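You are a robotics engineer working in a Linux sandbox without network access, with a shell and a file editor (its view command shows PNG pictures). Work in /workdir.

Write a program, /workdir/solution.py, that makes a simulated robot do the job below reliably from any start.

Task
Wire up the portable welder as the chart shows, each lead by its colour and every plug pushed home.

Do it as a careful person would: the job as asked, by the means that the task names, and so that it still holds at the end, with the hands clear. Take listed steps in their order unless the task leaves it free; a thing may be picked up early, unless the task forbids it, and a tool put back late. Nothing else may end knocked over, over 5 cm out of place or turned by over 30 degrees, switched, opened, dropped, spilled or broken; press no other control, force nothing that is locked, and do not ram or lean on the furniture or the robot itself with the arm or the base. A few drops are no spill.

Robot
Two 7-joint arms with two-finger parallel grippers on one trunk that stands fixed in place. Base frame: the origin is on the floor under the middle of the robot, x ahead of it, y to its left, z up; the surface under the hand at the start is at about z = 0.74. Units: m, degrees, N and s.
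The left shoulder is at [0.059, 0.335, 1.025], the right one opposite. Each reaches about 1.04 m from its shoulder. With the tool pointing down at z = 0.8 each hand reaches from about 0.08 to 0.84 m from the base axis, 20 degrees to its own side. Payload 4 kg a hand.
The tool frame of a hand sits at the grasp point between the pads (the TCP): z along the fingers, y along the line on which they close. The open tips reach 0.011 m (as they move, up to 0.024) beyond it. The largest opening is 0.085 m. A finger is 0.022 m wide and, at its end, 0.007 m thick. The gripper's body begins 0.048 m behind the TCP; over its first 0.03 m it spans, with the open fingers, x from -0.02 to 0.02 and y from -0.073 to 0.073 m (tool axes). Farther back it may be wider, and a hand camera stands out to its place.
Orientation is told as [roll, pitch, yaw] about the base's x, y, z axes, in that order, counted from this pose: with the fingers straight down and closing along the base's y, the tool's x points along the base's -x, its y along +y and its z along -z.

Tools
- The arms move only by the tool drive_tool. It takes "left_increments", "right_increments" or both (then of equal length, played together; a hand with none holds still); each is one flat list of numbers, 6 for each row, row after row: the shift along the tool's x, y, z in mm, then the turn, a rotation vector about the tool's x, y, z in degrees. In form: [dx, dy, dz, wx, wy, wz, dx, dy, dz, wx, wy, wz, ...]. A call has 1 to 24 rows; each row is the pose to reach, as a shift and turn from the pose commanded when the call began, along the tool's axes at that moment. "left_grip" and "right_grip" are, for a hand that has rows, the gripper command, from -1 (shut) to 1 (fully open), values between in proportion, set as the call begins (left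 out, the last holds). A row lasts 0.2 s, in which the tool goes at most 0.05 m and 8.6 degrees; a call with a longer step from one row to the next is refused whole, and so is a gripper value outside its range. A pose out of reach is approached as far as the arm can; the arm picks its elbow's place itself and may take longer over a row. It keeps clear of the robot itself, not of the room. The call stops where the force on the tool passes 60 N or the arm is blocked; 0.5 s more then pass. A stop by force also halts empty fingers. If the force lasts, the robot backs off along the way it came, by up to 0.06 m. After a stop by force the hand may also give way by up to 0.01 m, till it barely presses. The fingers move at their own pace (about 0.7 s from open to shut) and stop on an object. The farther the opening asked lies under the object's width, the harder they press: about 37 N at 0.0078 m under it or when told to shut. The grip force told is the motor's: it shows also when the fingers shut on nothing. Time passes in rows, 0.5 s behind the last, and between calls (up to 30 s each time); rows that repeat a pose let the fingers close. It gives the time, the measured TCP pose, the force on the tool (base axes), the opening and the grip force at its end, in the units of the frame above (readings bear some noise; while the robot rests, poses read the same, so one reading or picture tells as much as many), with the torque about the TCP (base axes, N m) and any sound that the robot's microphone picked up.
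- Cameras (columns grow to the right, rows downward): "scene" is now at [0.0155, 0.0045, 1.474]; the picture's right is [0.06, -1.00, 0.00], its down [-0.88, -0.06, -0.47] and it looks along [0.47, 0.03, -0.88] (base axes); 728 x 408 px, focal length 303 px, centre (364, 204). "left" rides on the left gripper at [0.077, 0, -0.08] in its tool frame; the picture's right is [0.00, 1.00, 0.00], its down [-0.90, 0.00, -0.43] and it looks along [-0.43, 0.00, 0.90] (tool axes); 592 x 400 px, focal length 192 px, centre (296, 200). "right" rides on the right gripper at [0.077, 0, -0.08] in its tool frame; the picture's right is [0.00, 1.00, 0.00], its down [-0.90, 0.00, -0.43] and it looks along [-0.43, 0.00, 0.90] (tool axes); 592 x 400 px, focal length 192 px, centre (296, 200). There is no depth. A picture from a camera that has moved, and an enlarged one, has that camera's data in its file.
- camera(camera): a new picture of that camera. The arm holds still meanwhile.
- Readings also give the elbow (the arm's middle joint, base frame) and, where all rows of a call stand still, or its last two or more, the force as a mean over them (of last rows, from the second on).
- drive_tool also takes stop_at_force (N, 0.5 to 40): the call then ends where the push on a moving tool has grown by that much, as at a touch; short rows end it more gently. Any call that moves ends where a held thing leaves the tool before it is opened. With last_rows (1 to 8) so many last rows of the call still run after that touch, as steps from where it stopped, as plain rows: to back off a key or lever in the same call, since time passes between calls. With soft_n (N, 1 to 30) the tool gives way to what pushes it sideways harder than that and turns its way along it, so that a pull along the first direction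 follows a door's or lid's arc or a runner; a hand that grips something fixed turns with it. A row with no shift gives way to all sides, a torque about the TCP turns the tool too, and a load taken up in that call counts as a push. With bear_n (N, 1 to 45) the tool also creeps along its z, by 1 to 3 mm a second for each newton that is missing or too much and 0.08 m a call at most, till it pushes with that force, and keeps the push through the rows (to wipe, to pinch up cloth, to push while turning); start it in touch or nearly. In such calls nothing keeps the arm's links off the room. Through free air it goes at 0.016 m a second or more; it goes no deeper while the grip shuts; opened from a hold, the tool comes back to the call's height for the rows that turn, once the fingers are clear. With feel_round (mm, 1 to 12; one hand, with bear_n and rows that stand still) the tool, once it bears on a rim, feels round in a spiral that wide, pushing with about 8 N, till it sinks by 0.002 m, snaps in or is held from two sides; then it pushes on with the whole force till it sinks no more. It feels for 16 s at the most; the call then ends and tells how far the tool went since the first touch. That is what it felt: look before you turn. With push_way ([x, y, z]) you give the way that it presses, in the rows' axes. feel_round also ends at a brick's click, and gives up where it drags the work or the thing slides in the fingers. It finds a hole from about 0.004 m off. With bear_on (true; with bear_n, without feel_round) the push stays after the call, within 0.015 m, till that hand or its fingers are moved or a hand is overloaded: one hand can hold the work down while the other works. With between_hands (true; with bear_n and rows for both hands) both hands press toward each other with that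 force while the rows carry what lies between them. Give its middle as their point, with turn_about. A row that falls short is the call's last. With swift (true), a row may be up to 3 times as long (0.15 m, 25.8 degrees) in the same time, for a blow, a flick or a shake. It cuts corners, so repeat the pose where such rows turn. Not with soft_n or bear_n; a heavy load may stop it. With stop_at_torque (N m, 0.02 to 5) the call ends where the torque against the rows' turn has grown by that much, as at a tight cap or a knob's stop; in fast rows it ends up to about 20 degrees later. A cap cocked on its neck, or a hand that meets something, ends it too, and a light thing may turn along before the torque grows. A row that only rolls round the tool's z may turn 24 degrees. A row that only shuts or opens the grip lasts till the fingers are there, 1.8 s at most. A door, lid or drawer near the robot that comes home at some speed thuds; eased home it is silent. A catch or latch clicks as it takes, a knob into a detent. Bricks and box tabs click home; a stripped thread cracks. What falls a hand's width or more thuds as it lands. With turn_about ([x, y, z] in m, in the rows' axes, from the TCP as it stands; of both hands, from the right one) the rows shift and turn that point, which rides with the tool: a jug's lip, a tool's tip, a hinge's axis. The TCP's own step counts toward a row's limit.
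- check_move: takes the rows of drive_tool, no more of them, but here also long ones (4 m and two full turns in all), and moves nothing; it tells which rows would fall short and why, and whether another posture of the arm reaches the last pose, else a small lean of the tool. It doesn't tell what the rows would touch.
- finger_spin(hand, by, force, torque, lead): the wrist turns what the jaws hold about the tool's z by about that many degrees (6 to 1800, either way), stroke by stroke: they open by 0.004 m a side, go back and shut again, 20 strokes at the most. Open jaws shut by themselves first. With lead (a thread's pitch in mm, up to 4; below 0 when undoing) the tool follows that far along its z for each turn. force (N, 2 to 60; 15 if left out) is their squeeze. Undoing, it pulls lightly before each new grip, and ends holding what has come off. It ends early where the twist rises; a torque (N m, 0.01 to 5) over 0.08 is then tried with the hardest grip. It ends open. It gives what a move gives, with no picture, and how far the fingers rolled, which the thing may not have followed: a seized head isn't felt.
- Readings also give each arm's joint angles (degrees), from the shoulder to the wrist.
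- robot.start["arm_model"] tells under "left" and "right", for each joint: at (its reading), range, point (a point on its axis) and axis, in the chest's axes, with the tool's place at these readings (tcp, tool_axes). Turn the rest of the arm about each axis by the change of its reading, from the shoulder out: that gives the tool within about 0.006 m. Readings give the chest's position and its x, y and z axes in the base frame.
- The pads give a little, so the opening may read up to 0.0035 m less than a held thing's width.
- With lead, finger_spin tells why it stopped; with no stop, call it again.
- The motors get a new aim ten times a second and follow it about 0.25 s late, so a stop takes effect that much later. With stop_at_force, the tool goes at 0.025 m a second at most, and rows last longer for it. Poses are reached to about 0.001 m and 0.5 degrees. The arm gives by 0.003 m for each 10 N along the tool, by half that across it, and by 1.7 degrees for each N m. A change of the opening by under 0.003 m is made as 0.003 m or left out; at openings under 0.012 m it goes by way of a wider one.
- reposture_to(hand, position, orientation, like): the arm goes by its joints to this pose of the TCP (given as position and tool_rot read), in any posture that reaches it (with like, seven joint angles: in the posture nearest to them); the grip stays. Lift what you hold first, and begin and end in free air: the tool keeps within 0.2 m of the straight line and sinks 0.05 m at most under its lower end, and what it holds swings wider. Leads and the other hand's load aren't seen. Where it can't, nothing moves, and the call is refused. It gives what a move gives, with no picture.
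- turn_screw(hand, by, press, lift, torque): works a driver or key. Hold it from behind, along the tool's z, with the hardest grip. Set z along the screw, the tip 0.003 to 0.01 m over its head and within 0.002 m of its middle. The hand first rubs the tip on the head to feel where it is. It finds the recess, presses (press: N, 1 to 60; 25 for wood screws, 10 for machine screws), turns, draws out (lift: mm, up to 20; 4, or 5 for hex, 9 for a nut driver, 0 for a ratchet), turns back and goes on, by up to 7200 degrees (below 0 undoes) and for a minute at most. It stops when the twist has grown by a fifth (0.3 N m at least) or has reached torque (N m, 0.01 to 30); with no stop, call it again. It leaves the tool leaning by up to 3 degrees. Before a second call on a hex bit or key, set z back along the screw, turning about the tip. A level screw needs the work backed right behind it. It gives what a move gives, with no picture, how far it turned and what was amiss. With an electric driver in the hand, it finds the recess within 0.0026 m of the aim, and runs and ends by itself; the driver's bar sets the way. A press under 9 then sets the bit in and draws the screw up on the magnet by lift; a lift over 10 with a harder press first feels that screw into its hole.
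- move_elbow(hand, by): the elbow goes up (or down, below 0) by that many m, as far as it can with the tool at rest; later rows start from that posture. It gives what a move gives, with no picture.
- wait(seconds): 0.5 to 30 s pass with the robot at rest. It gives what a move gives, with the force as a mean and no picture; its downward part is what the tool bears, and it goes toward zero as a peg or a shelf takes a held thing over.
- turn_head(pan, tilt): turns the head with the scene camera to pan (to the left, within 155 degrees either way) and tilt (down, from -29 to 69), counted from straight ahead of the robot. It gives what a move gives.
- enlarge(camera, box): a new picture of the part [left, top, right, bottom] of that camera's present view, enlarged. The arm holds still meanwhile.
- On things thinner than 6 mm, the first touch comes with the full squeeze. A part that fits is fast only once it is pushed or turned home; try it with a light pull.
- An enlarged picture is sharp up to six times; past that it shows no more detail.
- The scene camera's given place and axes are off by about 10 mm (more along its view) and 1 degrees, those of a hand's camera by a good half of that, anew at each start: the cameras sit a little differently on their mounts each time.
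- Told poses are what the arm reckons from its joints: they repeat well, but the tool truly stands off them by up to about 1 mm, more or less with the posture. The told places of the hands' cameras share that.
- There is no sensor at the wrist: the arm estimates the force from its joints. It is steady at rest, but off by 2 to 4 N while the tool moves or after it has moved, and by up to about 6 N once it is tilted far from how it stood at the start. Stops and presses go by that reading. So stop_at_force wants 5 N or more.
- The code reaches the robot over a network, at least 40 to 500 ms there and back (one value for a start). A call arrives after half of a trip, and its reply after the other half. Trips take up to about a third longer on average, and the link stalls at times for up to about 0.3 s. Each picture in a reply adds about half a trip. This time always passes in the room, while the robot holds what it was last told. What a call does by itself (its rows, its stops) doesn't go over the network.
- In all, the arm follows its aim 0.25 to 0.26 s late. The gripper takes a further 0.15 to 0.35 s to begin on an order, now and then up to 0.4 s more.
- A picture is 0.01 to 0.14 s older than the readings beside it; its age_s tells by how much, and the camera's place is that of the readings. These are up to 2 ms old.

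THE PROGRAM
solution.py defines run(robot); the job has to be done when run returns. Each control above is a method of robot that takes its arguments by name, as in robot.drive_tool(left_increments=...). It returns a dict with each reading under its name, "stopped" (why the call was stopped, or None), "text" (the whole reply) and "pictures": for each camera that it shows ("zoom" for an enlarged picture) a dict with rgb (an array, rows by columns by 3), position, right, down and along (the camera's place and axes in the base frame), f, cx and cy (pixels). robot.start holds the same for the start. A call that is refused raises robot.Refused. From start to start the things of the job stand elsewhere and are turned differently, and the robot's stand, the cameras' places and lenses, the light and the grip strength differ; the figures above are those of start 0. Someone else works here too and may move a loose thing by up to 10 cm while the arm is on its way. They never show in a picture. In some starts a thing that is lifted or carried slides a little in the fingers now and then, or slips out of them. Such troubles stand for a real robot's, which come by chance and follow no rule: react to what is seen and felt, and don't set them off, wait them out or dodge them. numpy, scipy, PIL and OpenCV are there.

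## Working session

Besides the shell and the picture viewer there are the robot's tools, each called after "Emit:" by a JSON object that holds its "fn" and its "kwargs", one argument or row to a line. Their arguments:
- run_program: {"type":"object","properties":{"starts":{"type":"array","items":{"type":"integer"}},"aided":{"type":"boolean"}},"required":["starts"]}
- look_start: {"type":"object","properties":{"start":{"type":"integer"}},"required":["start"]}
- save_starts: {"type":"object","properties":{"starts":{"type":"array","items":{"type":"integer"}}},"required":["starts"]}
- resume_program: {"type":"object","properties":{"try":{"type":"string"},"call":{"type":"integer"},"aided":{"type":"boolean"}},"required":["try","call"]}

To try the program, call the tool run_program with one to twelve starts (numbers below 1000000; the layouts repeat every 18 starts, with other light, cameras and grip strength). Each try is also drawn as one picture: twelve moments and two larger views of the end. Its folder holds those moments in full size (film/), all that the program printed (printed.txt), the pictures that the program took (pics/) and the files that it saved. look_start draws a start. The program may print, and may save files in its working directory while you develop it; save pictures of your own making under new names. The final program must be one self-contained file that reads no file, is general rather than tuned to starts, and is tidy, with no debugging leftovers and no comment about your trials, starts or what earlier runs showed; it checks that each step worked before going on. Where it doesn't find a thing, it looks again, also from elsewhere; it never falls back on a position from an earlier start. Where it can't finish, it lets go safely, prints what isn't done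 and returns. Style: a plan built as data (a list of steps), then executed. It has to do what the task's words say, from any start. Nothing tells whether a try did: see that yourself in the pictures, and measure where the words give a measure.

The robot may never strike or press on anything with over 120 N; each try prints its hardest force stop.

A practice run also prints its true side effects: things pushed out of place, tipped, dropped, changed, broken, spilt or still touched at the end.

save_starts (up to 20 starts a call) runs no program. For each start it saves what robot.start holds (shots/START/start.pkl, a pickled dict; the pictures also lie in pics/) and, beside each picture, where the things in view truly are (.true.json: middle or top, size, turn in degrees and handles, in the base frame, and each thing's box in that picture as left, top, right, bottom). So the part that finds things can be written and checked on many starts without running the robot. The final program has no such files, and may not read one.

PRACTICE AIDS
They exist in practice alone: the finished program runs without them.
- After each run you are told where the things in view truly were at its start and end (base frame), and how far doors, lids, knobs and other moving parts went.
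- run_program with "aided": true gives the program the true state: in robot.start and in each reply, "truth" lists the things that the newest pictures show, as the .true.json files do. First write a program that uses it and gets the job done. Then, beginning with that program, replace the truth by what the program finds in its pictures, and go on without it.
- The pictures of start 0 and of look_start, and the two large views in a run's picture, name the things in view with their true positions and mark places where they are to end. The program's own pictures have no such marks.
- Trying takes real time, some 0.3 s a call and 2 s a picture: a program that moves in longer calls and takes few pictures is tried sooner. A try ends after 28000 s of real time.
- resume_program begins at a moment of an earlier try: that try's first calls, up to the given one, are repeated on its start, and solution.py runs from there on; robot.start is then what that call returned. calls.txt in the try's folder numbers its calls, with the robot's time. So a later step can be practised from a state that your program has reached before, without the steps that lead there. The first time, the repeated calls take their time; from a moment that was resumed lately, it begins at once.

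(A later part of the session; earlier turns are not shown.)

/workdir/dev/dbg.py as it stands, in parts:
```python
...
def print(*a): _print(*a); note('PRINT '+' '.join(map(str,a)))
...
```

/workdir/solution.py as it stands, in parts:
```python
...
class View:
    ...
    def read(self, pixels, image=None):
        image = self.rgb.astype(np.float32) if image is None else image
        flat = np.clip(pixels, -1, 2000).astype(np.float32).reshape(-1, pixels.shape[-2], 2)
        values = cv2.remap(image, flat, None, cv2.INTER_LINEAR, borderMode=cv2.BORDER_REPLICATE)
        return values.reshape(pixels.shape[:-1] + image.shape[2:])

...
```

Emit:
{"fn": "run_program", "kwargs": {
  "starts": [318,319,320,321,322,323,540012,720013,90014,360015,810016,180017]
}}

```text
start 318: the program ran to its end; ended at 735 s after 378 calls; force stops 0; side effects: none; picture: runs/073_start318/film.png
truly, at the start (base frame, m): yellow lead middle [0.41, 0.306, 0.743]; yellow plug middle [0.334, 0.201, 0.747], turned 163.0 degrees; yellow plug middle [0.366, 0.2, 0.747], turned 146.0 degrees; blue lead middle [0.371, -0.21, 0.743]; blue plug middle [0.394, -0.088, 0.747], turned 166.0 degrees; blue plug middle [0.432, -0.102, 0.747], turned -156.0 degrees; red lead middle [0.435, 0.195, 0.743]; red plug middle [0.383, 0.071, 0.747], turned 162.0 degrees; red plug middle [0.422, 0.062, 0.747], turned -149.0 degrees; green lead middle [0.324, -0.088, 0.743]; green plug middle [0.292, 0.043, 0.747], turned -9.0 degrees; green plug middle [0.332, 0.047, 0.747], turned -4.0 degrees; earth block middle [0.52, -0.243, 0.76], turned -93.0 degrees; stylus stand middle [0.545, -0.138, 0.797], turned -98.0 degrees; round tin middle [0.555, -0.395, 0.748], turned -90.0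 degrees; portable welder middle [0.524, 0.02, 0.776], turned -90.0 degrees
truly, at the end (base frame, m): yellow lead middle [0.549, 0.16, 0.823]; yellow plug middle [0.504, 0.285, 0.804], turned -35.0 degrees; yellow plug middle [0.502, 0.041, 0.826], turned 38.0 degrees; blue lead middle [0.529, 0.158, 0.906]; blue plug middle [0.505, 0.184, 0.782], turned -133.0 degrees; blue plug middle [0.502, 0.083, 0.826], turned 168.0 degrees; red lead middle [0.577, -0.066, 0.874]; red plug middle [0.502, -0.043, 0.816], turned 24.0 degrees; red plug middle [0.515, -0.134, 0.784], turned -30.0 degrees; green lead middle [0.559, -0.123, 0.863]; green plug middle [0.49, -0.241, 0.784], turned -139.0 degrees; green plug middle [0.502, -0.001, 0.816], turned -142.0 degrees; pink mailer left inner wall middle [0.41, -0.498, 0.741], turned to 0.0 degrees (shut 90.0, open 0.0); purple cloth middle [0.459, 0.519, 0.753], its own corners [[0.333, 0.609, 0.746], [0.332, 0.423, 0.748], [0.603, 0.45, 0.746], [0.596, 0.606, 0.746]], 64% lying open; pink mailer left wall top middle [0.41, -0.53, 0.741], turned to 0.0 degrees (shut 90.0, open 0.0); pink mailer left front ear middle [0.329, -0.571, 0.741], turned to -0.0 degrees (shut 90.0, open 0.0)
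truly, parts that move: pink mailer left inner wall turns from 90 (shut) to 0 (open) degrees: 0 at the start, 0 to 0 on the way, 0 at the end; pink mailer left wall top turns from 90 (shut) to 0 (open) degrees: 0 at the start, 0 to 0 on the way, 0 at the end; pink mailer left front ear turns from 90 (shut) to 0 (open) degrees: -0 at the start, -0 to -0 on the way, -0 at the end; pink mailer left outer wall turns from 90 (shut) to 0 (open) degrees: -0 at the start, -0 to -0 on the way, -0 at the end
Done: all plugs are home.

start 319: the program ran to its end; ended at 657 s after 344 calls; force stops 0; side effects: none; picture: runs/073_start319/film.png
truly, at the start (base frame, m): yellow lead middle [0.271, 0.183, 0.742]; yellow plug middle [0.293, 0.061, 0.747], turned 19.0 degrees; yellow plug middle [0.331, 0.075, 0.747], turned 19.0 degrees; blue lead middle [0.396, -0.241, 0.743]; blue plug middle [0.414, -0.118, 0.747], turned 169.0 degrees; blue plug middle [0.452, -0.131, 0.747], turned -154.0 degrees; red lead middle [0.424, 0.194, 0.743]; red plug middle [0.386, 0.07, 0.747], turned 165.0 degrees; red plug middle [0.424, 0.057, 0.747], turned -23.0 degrees; green lead middle [0.279, -0.152, 0.742]; green plug middle [0.314, -0.022, 0.747], turned 157.0 degrees; green plug middle [0.351, -0.038, 0.747], turned 157.0 degrees; stylus stand middle [0.541, -0.141, 0.797], turned -96.0 degrees; battery pack middle [0.507, 0.286, 0.765], turned -97.0 degrees; lens stand middle [0.552, 0.17, 0.795], turned -90.0 degrees; earth block middle [0.516, -0.244, 0.76], turned -83.0 degrees
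truly, at the end (base frame, m): yellow lead middle [0.544, 0.173, 0.849]; yellow plug middle [0.477, 0.29, 0.804], turned -23.0 degrees; yellow plug middle [0.512, 0.042, 0.826], turned -35.0 degrees; blue lead middle [0.507, 0.06, 0.851]; blue plug middle [0.521, 0.17, 0.782], turned -151.0 degrees; blue plug middle [0.516, 0.084, 0.826], turned 153.0 degrees; red lead middle [0.467, -0.039, 0.835]; red plug middle [0.511, -0.138, 0.784], turned 2.0 degrees; red plug middle [0.504, -0.041, 0.816], turned 40.0 degrees; green lead middle [0.557, -0.122, 0.842]; green plug middle [0.485, -0.247, 0.784], turned -176.0 degrees; green plug middle [0.508, 0.001, 0.816], turned -142.0 degrees; pink mailer left inner wall middle [0.41, -0.498, 0.741], turned to 0.0 degrees (shut 90.0, open 0.0); purple cloth middle [0.459, 0.519, 0.753], its own corners [[0.333, 0.609, 0.746], [0.332, 0.423, 0.748], [0.603, 0.45, 0.746], [0.596, 0.606, 0.746]], 64% lying open; pink mailer left wall top middle [0.41, -0.53, 0.741], turned to 0.0 degrees (shut 90.0, open 0.0); pink mailer left front ear middle [0.329, -0.571, 0.741], turned to -0.0 degrees (shut 90.0, open 0.0)
truly, parts that move: pink mailer left inner wall turns from 90 (shut) to 0 (open) degrees: 0 at the start, 0 to 0 on the way, 0 at the end; pink mailer left wall top turns from 90 (shut) to 0 (open) degrees: 0 at the start, 0 to 0 on the way, 0 at the end; pink mailer left front ear turns from 90 (shut) to 0 (open) degrees: -0 at the start, -0 to -0 on the way, -0 at the end; pink mailer left outer wall turns from 90 (shut) to 0 (open) degrees: -0 at the start, -0 to -0 on the way, -0 at the end
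Done: all plugs are home.

start 320: the program ran to its end; ended at 828 s after 366 calls; force stops 0; side effects: none; picture: runs/073_start320/film.png
truly, at the start (base frame, m): yellow lead middle [0.273, 0.173, 0.742]; yellow plug middle [0.298, 0.051, 0.747], turned 21.0 degrees; yellow plug middle [0.335, 0.065, 0.747], turned 21.0 degrees; blue lead middle [0.424, -0.267, 0.743]; blue plug middle [0.405, -0.146, 0.747], turned -174.0 degrees; blue plug middle [0.445, -0.143, 0.747], turned -166.0 degrees; red lead middle [0.356, 0.091, 0.743]; red plug middle [0.352, -0.041, 0.747], turned -141.0 degrees; red plug middle [0.385, -0.019, 0.747], turned 28.0 degrees; green lead middle [0.341, -0.266, 0.743]; green plug middle [0.293, -0.14, 0.747], turned -4.0 degrees; green plug middle [0.332, -0.131, 0.747], turned 2.0 degrees; lens stand middle [0.535, 0.083, 0.795], turned -77.0 degrees; battery pack middle [0.534, 0.199, 0.765], turned -82.0 degrees; portable welder middle [0.534, -0.075, 0.776], turned -89.0 degrees; earth block middle [0.511, -0.341, 0.76], turned -90.0 degrees
truly, at the end (base frame, m): yellow lead middle [0.498, 0.095, 0.816]; yellow plug middle [0.505, 0.195, 0.804], turned 17.0 degrees; yellow plug middle [0.512, -0.054, 0.826], turned 161.0 degrees; blue lead middle [0.581, 0.022, 0.849]; blue plug middle [0.511, -0.012, 0.826], turned -150.0 degrees; blue plug middle [0.504, 0.076, 0.782], turned -176.0 degrees; red lead middle [0.58, -0.186, 0.854]; red plug middle [0.509, -0.24, 0.784], turned -38.0 degrees; red plug middle [0.513, -0.138, 0.816], turned 12.0 degrees; green lead middle [0.556, -0.22, 0.845]; green plug middle [0.48, -0.34, 0.784], turned 160.0 degrees; green plug middle [0.513, -0.096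, 0.816], turned -172.0 degrees; purple cloth middle [0.459, 0.419, 0.753], its own corners [[0.333, 0.509, 0.746], [0.332, 0.323, 0.748], [0.603, 0.35, 0.746], [0.596, 0.506, 0.746]], 64% lying open; pink mailer left inner wall middle [0.41, -0.598, 0.741], turned to 0.0 degrees (shut 90.0, open 0.0); wooden tray middle [0.46, 0.415, 0.749], turned -90.0 degrees; pink mailer left wall top middle [0.41, -0.63, 0.741], turned to 0.0 degrees (shut 90.0, open 0.0)
truly, parts that move: pink mailer left inner wall turns from 90 (shut) to 0 (open) degrees: 0 at the start, 0 to 0 on the way, 0 at the end; pink mailer left wall top turns from 90 (shut) to 0 (open) degrees: 0 at the start, 0 to 0 on the way, 0 at the end; pink mailer left outer wall turns from 90 (shut) to 0 (open) degrees: -0 at the start, -0 to -0 on the way, -0 at the end; pink mailer left front ear turns from 90 (shut) to 0 (open) degrees: -0 at the start, -0 to -0 on the way, -0 at the end
Done: all plugs are home.

start 321: the program ran to its end; ended at 732 s after 360 calls; force stops 0; side effects: none; picture: runs/073_start321/film.png
truly, at the start (base frame, m): yellow lead middle [0.283, 0.152, 0.743]; yellow plug middle [0.258, 0.031, 0.747], turned -172.0 degrees; yellow plug middle [0.298, 0.029, 0.747], turned -170.0 degrees; blue lead middle [0.38, -0.288, 0.743]; blue plug middle [0.347, -0.169, 0.747], turned -167.0 degrees; blue plug middle [0.386, -0.164, 0.747], turned -130.0 degrees; red lead middle [0.38, 0.132, 0.743]; red plug middle [0.34, 0.01, 0.747], turned 164.0 degrees; red plug middle [0.377, -0.004, 0.747], turned -25.0 degrees; green lead middle [0.258, -0.28, 0.743]; green plug middle [0.24, -0.147, 0.747], turned -15.0 degrees; green plug middle [0.28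, -0.147, 0.747], turned -10.0 degrees; lens stand middle [0.457, 0.121, 0.795], turned -88.0 degrees; battery pack middle [0.53, 0.23, 0.765], turned -100.0 degrees; portable welder middle [0.48, -0.031, 0.776], turned -88.0 degrees; stylus stand middle [0.475, -0.185, 0.797], turned -92.0 degrees
truly, at the end (base frame, m): yellow lead middle [0.494, 0.111, 0.836]; yellow plug middle [0.499, 0.235, 0.804], turned -37.0 degrees; yellow plug middle [0.457, -0.011, 0.826], turned -36.0 degrees; blue lead middle [0.434, 0.008, 0.826]; blue plug middle [0.426, 0.12, 0.782], turned -140.0 degrees; blue plug middle [0.456, 0.031, 0.826], turned 152.0 degrees; red lead middle [0.434, -0.08, 0.827]; red plug middle [0.445, -0.184, 0.784], turned -38.0 degrees; red plug middle [0.46, -0.095, 0.816], turned 5.0 degrees; green lead middle [0.491, -0.199, 0.82]; green plug middle [0.472, -0.287, 0.784], turned -175.0 degrees; green plug middle [0.459, -0.053, 0.816], turned -154.0 degrees; purple cloth middle [0.409, 0.469, 0.753], its own corners [[0.283, 0.559, 0.746], [0.282, 0.373, 0.748], [0.553, 0.4, 0.746], [0.546, 0.556, 0.746]], 64% lying open; wooden tray middle [0.41, 0.465, 0.749], turned -90.0 degrees; pink mailer left inner wall middle [0.36, -0.548, 0.741], turned to 0.0 degrees (shut 90.0, open 0.0); pink mailer left wall top middle [0.36, -0.58, 0.741], turned to 0.0 degrees (shut 90.0, open 0.0)
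truly, parts that move: pink mailer left inner wall turns from 90 (shut) to 0 (open) degrees: 0 at the start, 0 to 0 on the way, 0 at the end; pink mailer left wall top turns from 90 (shut) to 0 (open) degrees: 0 at the start, 0 to 0 on the way, 0 at the end; pink mailer left outer wall turns from 90 (shut) to 0 (open) degrees: -0 at the start, -0 to -0 on the way, -0 at the end
Done: all plugs are home.

start 322: the program ran to its end; ended at 742 s after 351 calls; force stops 0; side effects: none; picture: runs/073_start322/film.png
truly, at the start (base frame, m): yellow lead middle [0.395, 0.331, 0.743]; yellow plug middle [0.388, 0.207, 0.747], turned -163.0 degrees; yellow plug middle [0.428, 0.211, 0.747], turned -161.0 degrees; blue lead middle [0.496, -0.192, 0.743]; blue plug middle [0.448, -0.077, 0.747], turned -160.0 degrees; blue plug middle [0.487, -0.068, 0.747], turned -123.0 degrees; red lead middle [0.485, 0.196, 0.743]; red plug middle [0.443, 0.069, 0.747], turned -180.0 degrees; red plug middle [0.482, 0.062, 0.747], turned -22.0 degrees; green lead middle [0.383, -0.201, 0.743]; green plug middle [0.35, -0.071, 0.747], turned -9.0 degrees; green plug middle [0.39, -0.067, 0.747], turned -4.0 degrees; stylus stand middle [0.593, -0.097, 0.797], turned -92.0 degrees; lens stand middle [0.584, 0.235, 0.795], turned -89.0 degrees; portable welder middle [0.596, 0.07, 0.776], turned -79.0 degrees; earth block middle [0.589, -0.204, 0.76], turned -93.0 degrees
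truly, at the end (base frame, m): yellow lead middle [0.591, 0.213, 0.843]; yellow plug middle [0.571, 0.087, 0.826], turned 24.0 degrees; yellow plug middle [0.574, 0.332, 0.805], turned 68.0 degrees; blue lead middle [0.624, 0.198, 0.865]; blue plug middle [0.553, 0.235, 0.782], turned -138.0 degrees; blue plug middle [0.563, 0.128, 0.826], turned -166.0 degrees; red lead middle [0.558, 0.015, 0.83]; red plug middle [0.564, -0.096, 0.784], turned -56.0 degrees; red plug middle [0.586, 0.004, 0.816], turned 32.0 degrees; green lead middle [0.624, -0.077, 0.842]; green plug middle [0.559, -0.202, 0.784], turned -158.0 degrees; green plug middle [0.578, 0.046, 0.816], turned -169.0 degrees; pink mailer left front ear middle [0.378, -0.521, 0.741], turned to -0.0 degrees (shut 90.0, open 0.0); pink mailer left outer wall middle [0.46, -0.512, 0.741], turned to -0.0 degrees (shut 90.0, open 0.0); pink mailer left wall top middle [0.46, -0.48, 0.741], turned to 0.0 degrees (shut 90.0, open 0.0); pink mailer left inner wall middle [0.46, -0.448, 0.741], turned to 0.0 degrees (shut 90.0, open 0.0)
truly, parts that move: pink mailer left inner wall turns from 90 (shut) to 0 (open) degrees: 0 at the start, 0 to 0 on the way, 0 at the end; pink mailer left wall top turns from 90 (shut) to 0 (open) degrees: 0 at the start, 0 to 0 on the way, 0 at the end; pink mailer left front ear turns from 90 (shut) to 0 (open) degrees: -0 at the start, -0 to -0 on the way, -0 at the end; pink mailer left outer wall turns from 90 (shut) to 0 (open) degrees: -0 at the start, -0 to -0 on the way, -0 at the end
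Done: all plugs are home.

start 323: the program ran to its end; ended at 659 s after 342 calls; force stops 0; side effects: none; picture: runs/073_start323/film.png
truly, at the start (base frame, m): yellow lead middle [0.294, 0.28, 0.743]; yellow plug middle [0.256, 0.169, 0.747], turned 162.0 degrees; yellow plug middle [0.292, 0.153, 0.747], turned 167.0 degrees; blue lead middle [0.363, -0.103, 0.743]; blue plug middle [0.343, 0.019, 0.747], turned -173.0 degrees; blue plug middle [0.383, 0.019, 0.747], turned -135.0 degrees; red lead middle [0.341, 0.369, 0.743]; red plug middle [0.335, 0.235, 0.747], turned -165.0 degrees; red plug middle [0.374, 0.239, 0.747], turned -7.0 degrees; green lead middle [0.295, -0.14, 0.743]; green plug middle [0.267, -0.009, 0.747], turned -10.0 degrees; green plug middle [0.307, -0.006, 0.747], turned -6.0 degrees; battery pack middle [0.46, 0.382, 0.765], turned -75.0 degrees; stylus stand middle [0.479, -0.042, 0.797], turned -86.0 degrees; lens stand middle [0.471, 0.274, 0.795], turned -89.0 degrees; purple cloth middle [0.409, 0.619, 0.753], its own corners [[0.283, 0.709, 0.746], [0.282, 0.523, 0.748], [0.553, 0.55, 0.746], [0.546, 0.706, 0.746]], 64% lying open
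truly, at the end (base frame, m): yellow lead middle [0.48, 0.282, 0.835]; yellow plug middle [0.431, 0.375, 0.805], turned 6.0 degrees; yellow plug middle [0.463, 0.137, 0.826], turned 8.0 degrees; blue lead middle [0.473, 0.166, 0.86]; blue plug middle [0.44, 0.273, 0.782], turned -134.0 degrees; blue plug middle [0.46, 0.179, 0.826], turned -174.0 degrees; red lead middle [0.445, 0.071, 0.829]; red plug middle [0.449, -0.044, 0.784], turned -5.0 degrees; red plug middle [0.471, 0.053, 0.816], turned 43.0 degrees; green lead middle [0.485, -0.044, 0.828]; green plug middle [0.467, 0.095, 0.816], turned -92.0 degrees; green plug middle [0.485, -0.144, 0.784], turned 169.0 degrees; pink mailer left outer wall middle [0.36, -0.462, 0.741], turned to -0.0 degrees (shut 90.0, open 0.0); pink mailer left wall top middle [0.36, -0.43, 0.741], turned to 0.0 degrees (shut 90.0, open 0.0); pink mailer middle [0.36, -0.58, 0.741], turned -90.0 degrees; pink mailer left front ear middle [0.279, -0.471, 0.741], turned to -0.0 degrees (shut 90.0, open 0.0)
truly, parts that move: pink mailer left inner wall turns from 90 (shut) to 0 (open) degrees: 0 at the start, 0 to 0 on the way, 0 at the end; pink mailer left wall top turns from 90 (shut) to 0 (open) degrees: 0 at the start, 0 to 0 on the way, 0 at the end; pink mailer left outer wall turns from 90 (shut) to 0 (open) degrees: -0 at the start, -0 to -0 on the way, -0 at the end; pink mailer left back ear turns from 90 (shut) to 0 (open) degrees: 0 at the start, 0 to 0 on the way, 0 at the end; pink mailer left front ear turns from 90 (shut) to 0 (open) degrees: -0 at the start, -0 to -0 on the way, -0 at the end
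Done: all plugs are home.

start 540012: the program ran to its end; ended at 792 s after 365 calls; force stops 0; side effects: none; picture: runs/073_start540012/film.png
truly, at the start (base frame, m): yellow lead middle [0.41, 0.306, 0.743]; yellow plug middle [0.334, 0.201, 0.747], turned 163.0 degrees; yellow plug middle [0.366, 0.2, 0.747], turned 146.0 degrees; blue lead middle [0.371, -0.21, 0.743]; blue plug middle [0.394, -0.088, 0.747], turned 166.0 degrees; blue plug middle [0.432, -0.102, 0.747], turned -156.0 degrees; red lead middle [0.435, 0.195, 0.743]; red plug middle [0.383, 0.071, 0.747], turned 162.0 degrees; red plug middle [0.422, 0.062, 0.747], turned -149.0 degrees; green lead middle [0.324, -0.088, 0.743]; green plug middle [0.292, 0.043, 0.747], turned -9.0 degrees; green plug middle [0.332, 0.047, 0.747], turned -4.0 degrees; battery pack middle [0.534, 0.288, 0.765], turned -84.0 degrees; lens stand middle [0.536, 0.185, 0.795], turned -88.0 degrees; stylus stand middle [0.545, -0.138, 0.797], turned -98.0 degrees; earth block middle [0.52, -0.243, 0.76], turned -93.0 degrees
truly, at the end (base frame, m): yellow lead middle [0.546, 0.162, 0.838]; yellow plug middle [0.504, 0.284, 0.804], turned -42.0 degrees; yellow plug middle [0.502, 0.041, 0.826], turned 41.0 degrees; blue lead middle [0.522, 0.159, 0.908]; blue plug middle [0.504, 0.184, 0.783], turned -133.0 degrees; blue plug middle [0.502, 0.083, 0.826], turned 163.0 degrees; red lead middle [0.577, -0.069, 0.877]; red plug middle [0.502, -0.043, 0.816], turned 21.0 degrees; red plug middle [0.515, -0.134, 0.784], turned -40.0 degrees; green lead middle [0.559, -0.123, 0.864]; green plug middle [0.49, -0.241, 0.784], turned -140.0 degrees; green plug middle [0.502, -0.001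, 0.816], turned -143.0 degrees; pink mailer left inner wall middle [0.41, -0.498, 0.741], turned to 0.0 degrees (shut 90.0, open 0.0); purple cloth middle [0.459, 0.519, 0.753], its own corners [[0.333, 0.609, 0.746], [0.332, 0.423, 0.748], [0.603, 0.45, 0.746], [0.596, 0.606, 0.746]], 64% lying open; pink mailer left wall top middle [0.41, -0.53, 0.741], turned to 0.0 degrees (shut 90.0, open 0.0); pink mailer left front ear middle [0.329, -0.571, 0.741], turned to -0.0 degrees (shut 90.0, open 0.0)
truly, parts that move: pink mailer left inner wall turns from 90 (shut) to 0 (open) degrees: 0 at the start, 0 to 0 on the way, 0 at the end; pink mailer left wall top turns from 90 (shut) to 0 (open) degrees: 0 at the start, 0 to 0 on the way, 0 at the end; pink mailer left front ear turns from 90 (shut) to 0 (open) degrees: -0 at the start, -0 to -0 on the way, -0 at the end; pink mailer left outer wall turns from 90 (shut) to 0 (open) degrees: -0 at the start, -0 to -0 on the way, -0 at the end
Done: all plugs are home.

start 720013: the program ran to its end; ended at 810 s after 373 calls; force stops 0; side effects: none; picture: runs/073_start720013/film.png
truly, at the start (base frame, m): yellow lead middle [0.271, 0.183, 0.742]; yellow plug middle [0.293, 0.061, 0.747], turned 19.0 degrees; yellow plug middle [0.331, 0.075, 0.747], turned 19.0 degrees; blue lead middle [0.396, -0.241, 0.743]; blue plug middle [0.414, -0.118, 0.747], turned 169.0 degrees; blue plug middle [0.452, -0.131, 0.747], turned -154.0 degrees; red lead middle [0.424, 0.194, 0.743]; red plug middle [0.386, 0.07, 0.747], turned 165.0 degrees; red plug middle [0.424, 0.057, 0.747], turned -23.0 degrees; green lead middle [0.279, -0.152, 0.742]; green plug middle [0.314, -0.022, 0.747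], turned 157.0 degrees; green plug middle [0.351, -0.038, 0.747], turned 157.0 degrees; stylus stand middle [0.541, -0.141, 0.797], turned -96.0 degrees; earth block middle [0.516, -0.244, 0.76], turned -83.0 degrees; battery pack middle [0.507, 0.286, 0.765], turned -97.0 degrees; lens stand middle [0.552, 0.17, 0.795], turned -90.0 degrees
truly, at the end (base frame, m): yellow lead middle [0.542, 0.171, 0.851]; yellow plug middle [0.476, 0.29, 0.804], turned -42.0 degrees; yellow plug middle [0.512, 0.042, 0.826], turned -41.0 degrees; blue lead middle [0.508, 0.062, 0.852]; blue plug middle [0.521, 0.17, 0.782], turned -134.0 degrees; blue plug middle [0.516, 0.084, 0.826], turned 153.0 degrees; red lead middle [0.479, -0.033, 0.834]; red plug middle [0.511, -0.138, 0.784], turned -16.0 degrees; red plug middle [0.504, -0.041, 0.816], turned 26.0 degrees; green lead middle [0.557, -0.123, 0.841]; green plug middle [0.486, -0.247, 0.784], turned -180.0 degrees; green plug middle [0.508, 0.001, 0.816], turned -139.0 degrees; pink mailer left inner wall middle [0.41, -0.498, 0.741], turned to 0.0 degrees (shut 90.0, open 0.0); purple cloth middle [0.459, 0.519, 0.753], its own corners [[0.333, 0.609, 0.746], [0.332, 0.423, 0.748], [0.603, 0.45, 0.746], [0.596, 0.606, 0.746]], 64% lying open; pink mailer left wall top middle [0.41, -0.53, 0.741], turned to 0.0 degrees (shut 90.0, open 0.0); pink mailer left front ear middle [0.329, -0.571, 0.741], turned to -0.0 degrees (shut 90.0, open 0.0)
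truly, parts that move: pink mailer left inner wall turns from 90 (shut) to 0 (open) degrees: 0 at the start, 0 to 0 on the way, 0 at the end; pink mailer left wall top turns from 90 (shut) to 0 (open) degrees: 0 at the start, 0 to 0 on the way, 0 at the end; pink mailer left front ear turns from 90 (shut) to 0 (open) degrees: -0 at the start, -0 to -0 on the way, -0 at the end; pink mailer left outer wall turns from 90 (shut) to 0 (open) degrees: -0 at the start, -0 to -0 on the way, -0 at the end
Done: all plugs are home.

start 90014: the program ran to its end; ended at 739 s after 373 calls; force stops 0; side effects: none; picture: runs/073_start90014/film.png
truly, at the start (base frame, m): yellow lead middle [0.273, 0.173, 0.742]; yellow plug middle [0.298, 0.051, 0.747], turned 21.0 degrees; yellow plug middle [0.335, 0.065, 0.747], turned 21.0 degrees; blue lead middle [0.424, -0.267, 0.743]; blue plug middle [0.405, -0.146, 0.747], turned -174.0 degrees; blue plug middle [0.445, -0.143, 0.747], turned -166.0 degrees; red lead middle [0.356, 0.091, 0.743]; red plug middle [0.352, -0.041, 0.747], turned -141.0 degrees; red plug middle [0.385, -0.019, 0.747], turned 28.0 degrees; green lead middle [0.341, -0.266, 0.743]; green plug middle [0.293, -0.14, 0.747], turned -4.0 degrees; green plug middle [0.332, -0.131, 0.747], turned 2.0 degrees; earth block middle [0.511, -0.341, 0.76], turned -90.0 degrees; stylus stand middle [0.539, -0.239, 0.797], turned -87.0 degrees; round tin middle [0.555, -0.495, 0.748], turned -90.0 degrees; lens stand middle [0.535, 0.083, 0.795], turned -77.0 degrees
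truly, at the end (base frame, m): yellow lead middle [0.499, 0.097, 0.816]; yellow plug middle [0.504, 0.194, 0.804], turned -12.0 degrees; yellow plug middle [0.512, -0.053, 0.827], turned 131.0 degrees; blue lead middle [0.581, 0.019, 0.848]; blue plug middle [0.511, -0.013, 0.827], turned -150.0 degrees; blue plug middle [0.504, 0.076, 0.782], turned -178.0 degrees; red lead middle [0.58, -0.187, 0.856]; red plug middle [0.509, -0.24, 0.784], turned -37.0 degrees; red plug middle [0.513, -0.138, 0.816], turned 11.0 degrees; green lead middle [0.556, -0.22, 0.845]; green plug middle [0.481, -0.34, 0.784], turned 162.0 degrees; green plug middle [0.513, -0.096, 0.816], turned -168.0 degrees; purple cloth middle [0.459, 0.419, 0.753], its own corners [[0.333, 0.509, 0.746], [0.332, 0.323, 0.748], [0.603, 0.35, 0.746], [0.596, 0.506, 0.746]], 64% lying open; pink mailer left inner wall middle [0.41, -0.598, 0.741], turned to 0.0 degrees (shut 90.0, open 0.0); wooden tray middle [0.46, 0.415, 0.749], turned -90.0 degrees; pink mailer left wall top middle [0.41, -0.63, 0.741], turned to 0.0 degrees (shut 90.0, open 0.0)
truly, parts that move: pink mailer left inner wall turns from 90 (shut) to 0 (open) degrees: 0 at the start, 0 to 0 on the way, 0 at the end; pink mailer left wall top turns from 90 (shut) to 0 (open) degrees: 0 at the start, 0 to 0 on the way, 0 at the end; pink mailer left outer wall turns from 90 (shut) to 0 (open) degrees: -0 at the start, -0 to -0 on the way, -0 at the end; pink mailer left front ear turns from 90 (shut) to 0 (open) degrees: -0 at the start, -0 to -0 on the way, -0 at the end
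Done: all plugs are home.

start 360015: the program ran to its end; ended at 752 s after 362 calls; force stops 0; side effects: none; picture: runs/073_start360015/film.png
truly, at the start (base frame, m): yellow lead middle [0.283, 0.152, 0.743]; yellow plug middle [0.258, 0.031, 0.747], turned -172.0 degrees; yellow plug middle [0.298, 0.029, 0.747], turned -170.0 degrees; blue lead middle [0.38, -0.289, 0.743]; blue plug middle [0.347, -0.169, 0.747], turned -167.0 degrees; blue plug middle [0.386, -0.165, 0.747], turned -130.0 degrees; red lead middle [0.38, 0.132, 0.743]; red plug middle [0.34, 0.01, 0.747], turned 164.0 degrees; red plug middle [0.377, -0.004, 0.747], turned -25.0 degrees; green lead middle [0.258, -0.28, 0.743]; green plug middle [0.24, -0.147, 0.747], turned -15.0 degrees; green plug middle [0.28, -0.147, 0.747], turned -10.0 degrees; battery pack middle [0.53, 0.23, 0.765], turned -100.0 degrees; lens stand middle [0.457, 0.121, 0.795], turned -88.0 degrees; stylus stand middle [0.475, -0.185, 0.797], turned -92.0 degrees; earth block middle [0.501, -0.291, 0.76], turned -97.0 degrees
truly, at the end (base frame, m): yellow lead middle [0.488, 0.114, 0.833]; yellow plug middle [0.5, 0.235, 0.804], turned -54.0 degrees; yellow plug middle [0.457, -0.011, 0.826], turned 43.0 degrees; blue lead middle [0.426, 0.008, 0.833]; blue plug middle [0.426, 0.12, 0.782], turned -159.0 degrees; blue plug middle [0.456, 0.03, 0.826], turned 137.0 degrees; red lead middle [0.405, -0.091, 0.851]; red plug middle [0.445, -0.184, 0.784], turned 7.0 degrees; red plug middle [0.46, -0.096, 0.816], turned 21.0 degrees; green lead middle [0.481, -0.191, 0.82]; green plug middle [0.459, -0.054, 0.816], turned -156.0 degrees; green plug middle [0.471, -0.287, 0.784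], turned 19.0 degrees; purple cloth middle [0.409, 0.469, 0.753], its own corners [[0.283, 0.559, 0.746], [0.282, 0.373, 0.748], [0.554, 0.399, 0.746], [0.547, 0.556, 0.746]], 64% lying open; wooden tray middle [0.41, 0.465, 0.749], turned -90.0 degrees; pink mailer left inner wall middle [0.36, -0.548, 0.741], turned to 0.0 degrees (shut 90.0, open 0.0); pink mailer left wall top middle [0.36, -0.58, 0.741], turned to 0.0 degrees (shut 90.0, open 0.0)
truly, parts that move: pink mailer left inner wall turns from 90 (shut) to 0 (open) degrees: 0 at the start, 0 to 0 on the way, 0 at the end; pink mailer left wall top turns from 90 (shut) to 0 (open) degrees: 0 at the start, 0 to 0 on the way, 0 at the end; pink mailer left outer wall turns from 90 (shut) to 0 (open) degrees: -0 at the start, -0 to -0 on the way, -0 at the end
Done: all plugs are home.

start 810016: the program ran to its end; ended at 766 s after 351 calls; force stops 0; side effects: none; picture: runs/073_start810016/film.png
truly, at the start (base frame, m): yellow lead middle [0.395, 0.331, 0.743]; yellow plug middle [0.388, 0.207, 0.747], turned -163.0 degrees; yellow plug middle [0.428, 0.211, 0.747], turned -161.0 degrees; blue lead middle [0.496, -0.192, 0.743]; blue plug middle [0.448, -0.077, 0.747], turned -160.0 degrees; blue plug middle [0.487, -0.068, 0.747], turned -123.0 degrees; red lead middle [0.485, 0.197, 0.743]; red plug middle [0.443, 0.069, 0.747], turned -179.0 degrees; red plug middle [0.482, 0.062, 0.747], turned -22.0 degrees; green lead middle [0.383, -0.201, 0.743]; green plug middle [0.35, -0.071, 0.747], turned -9.0 degrees; green plug middle [0.39, -0.067, 0.747], turned -4.0 degrees; battery pack middle [0.603, 0.331, 0.765], turned -90.0 degrees; lens stand middle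 [0.584, 0.236, 0.795], turned -89.0 degrees; stylus stand middle [0.593, -0.097, 0.797], turned -92.0 degrees; portable welder middle [0.596, 0.071, 0.776], turned -79.0 degrees
truly, at the end (base frame, m): yellow lead middle [0.61, 0.207, 0.833]; yellow plug middle [0.574, 0.332, 0.805], turned -73.0 degrees; yellow plug middle [0.571, 0.087, 0.826], turned 26.0 degrees; blue lead middle [0.551, 0.117, 0.833]; blue plug middle [0.553, 0.235, 0.782], turned -136.0 degrees; blue plug middle [0.563, 0.129, 0.826], turned -167.0 degrees; red lead middle [0.532, 0.005, 0.857]; red plug middle [0.563, -0.095, 0.784], turned -20.0 degrees; red plug middle [0.586, 0.005, 0.816], turned 31.0 degrees; green lead middle [0.625, -0.077, 0.841]; green plug middle [0.559, -0.202, 0.784], turned -159.0 degrees; green plug middle [0.578, 0.046, 0.816], turned -169.0 degrees; pink mailer left front ear middle [0.379, -0.521, 0.741], turned to -0.0 degrees (shut 90.0, open 0.0); pink mailer left outer wall middle [0.46, -0.512, 0.741], turned to -0.0 degrees (shut 90.0, open 0.0); pink mailer left wall top middle [0.46, -0.48, 0.741], turned to 0.0 degrees (shut 90.0, open 0.0); pink mailer left inner wall middle [0.46, -0.448, 0.741], turned to 0.0 degrees (shut 90.0, open 0.0)
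truly, parts that move: pink mailer left inner wall turns from 90 (shut) to 0 (open) degrees: 0 at the start, 0 to 0 on the way, 0 at the end; pink mailer left wall top turns from 90 (shut) to 0 (open) degrees: 0 at the start, 0 to 0 on the way, 0 at the end; pink mailer left front ear turns from 90 (shut) to 0 (open) degrees: -0 at the start, -0 to -0 on the way, -0 at the end; pink mailer left outer wall turns from 90 (shut) to 0 (open) degrees: -0 at the start, -0 to -0 on the way, -0 at the end
Done: all plugs are home.

start 180017: the program ran to its end; ended at 695 s after 344 calls; force stops 0; side effects: none; picture: runs/073_start180017/film.png
truly, at the start (base frame, m): yellow lead middle [0.294, 0.28, 0.743]; yellow plug middle [0.256, 0.169, 0.747], turned 162.0 degrees; yellow plug middle [0.292, 0.153, 0.747], turned 167.0 degrees; blue lead middle [0.363, -0.103, 0.743]; blue plug middle [0.343, 0.019, 0.747], turned -173.0 degrees; blue plug middle [0.383, 0.019, 0.747], turned -135.0 degrees; red lead middle [0.341, 0.369, 0.743]; red plug middle [0.335, 0.235, 0.747], turned -165.0 degrees; red plug middle [0.374, 0.239, 0.747], turned -7.0 degrees; green lead middle [0.295, -0.14, 0.743]; green plug middle [0.267, -0.009, 0.747], turned -10.0 degrees; green plug middle [0.307, -0.006, 0.747], turned -6.0 degrees; battery pack middle [0.46, 0.382, 0.765], turned -75.0 degrees; lens stand middle [0.471, 0.274, 0.795], turned -89.0 degrees; purple cloth middle [0.409, 0.619, 0.753], its own corners [[0.283, 0.709, 0.746], [0.282, 0.523, 0.748], [0.553, 0.55, 0.746], [0.546, 0.706, 0.746]], 64% lying open; stylus stand middle [0.479, -0.042, 0.797], turned -86.0 degrees
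truly, at the end (base frame, m): yellow lead middle [0.48, 0.281, 0.838]; yellow plug middle [0.431, 0.375, 0.805], turned 8.0 degrees; yellow plug middle [0.463, 0.137, 0.826], turned 4.0 degrees; blue lead middle [0.446, 0.157, 0.836]; blue plug middle [0.438, 0.273, 0.782], turned -140.0 degrees; blue plug middle [0.459, 0.178, 0.826], turned 174.0 degrees; red lead middle [0.443, 0.071, 0.832]; red plug middle [0.449, -0.044, 0.784], turned 0.0 degrees; red plug middle [0.471, 0.053, 0.816], turned 43.0 degrees; green lead middle [0.489, -0.044, 0.824]; green plug middle [0.467, 0.095, 0.816], turned -56.0 degrees; green plug middle [0.485, -0.145, 0.784], turned 169.0 degrees; pink mailer left outer wall middle [0.36, -0.462, 0.741], turned to -0.0 degrees (shut 90.0, open 0.0); pink mailer left wall top middle [0.36, -0.43, 0.741], turned to 0.0 degrees (shut 90.0, open 0.0); pink mailer middle [0.36, -0.58, 0.741], turned -90.0 degrees; pink mailer left front ear middle [0.279, -0.471, 0.741], turned to -0.0 degrees (shut 90.0, open 0.0)
truly, parts that move: pink mailer left inner wall turns from 90 (shut) to 0 (open) degrees: 0 at the start, 0 to 0 on the way, 0 at the end; pink mailer left wall top turns from 90 (shut) to 0 (open) degrees: 0 at the start, 0 to 0 on the way, 0 at the end; pink mailer left outer wall turns from 90 (shut) to 0 (open) degrees: -0 at the start, -0 to -0 on the way, -0 at the end; pink mailer left front ear turns from 90 (shut) to 0 (open) degrees: -0 at the start, -0 to -0 on the way, -0 at the end
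Done: all plugs are home.
```

```bash
cd /workdir && md5sum solution.py dev/final_v1.py && python3 -c "import ast;ast.parse(open('solution.py').read());print('parses')" && wc -l solution.py && grep -nE "open\(|truth|pickle|imwrite|\.save\(" solution.py | head
```

```text
f546b2f90b734ed6579ccd0fae56556c  solution.py
f546b2f90b734ed6579ccd0fae56556c  dev/final_v1.py
parses
1921 solution.py
429:def in_the_open(table, others):
577:        return search_pose(views, Plug(colour, spot, UP), reach, 9.0, in_the_open(table, found))
```

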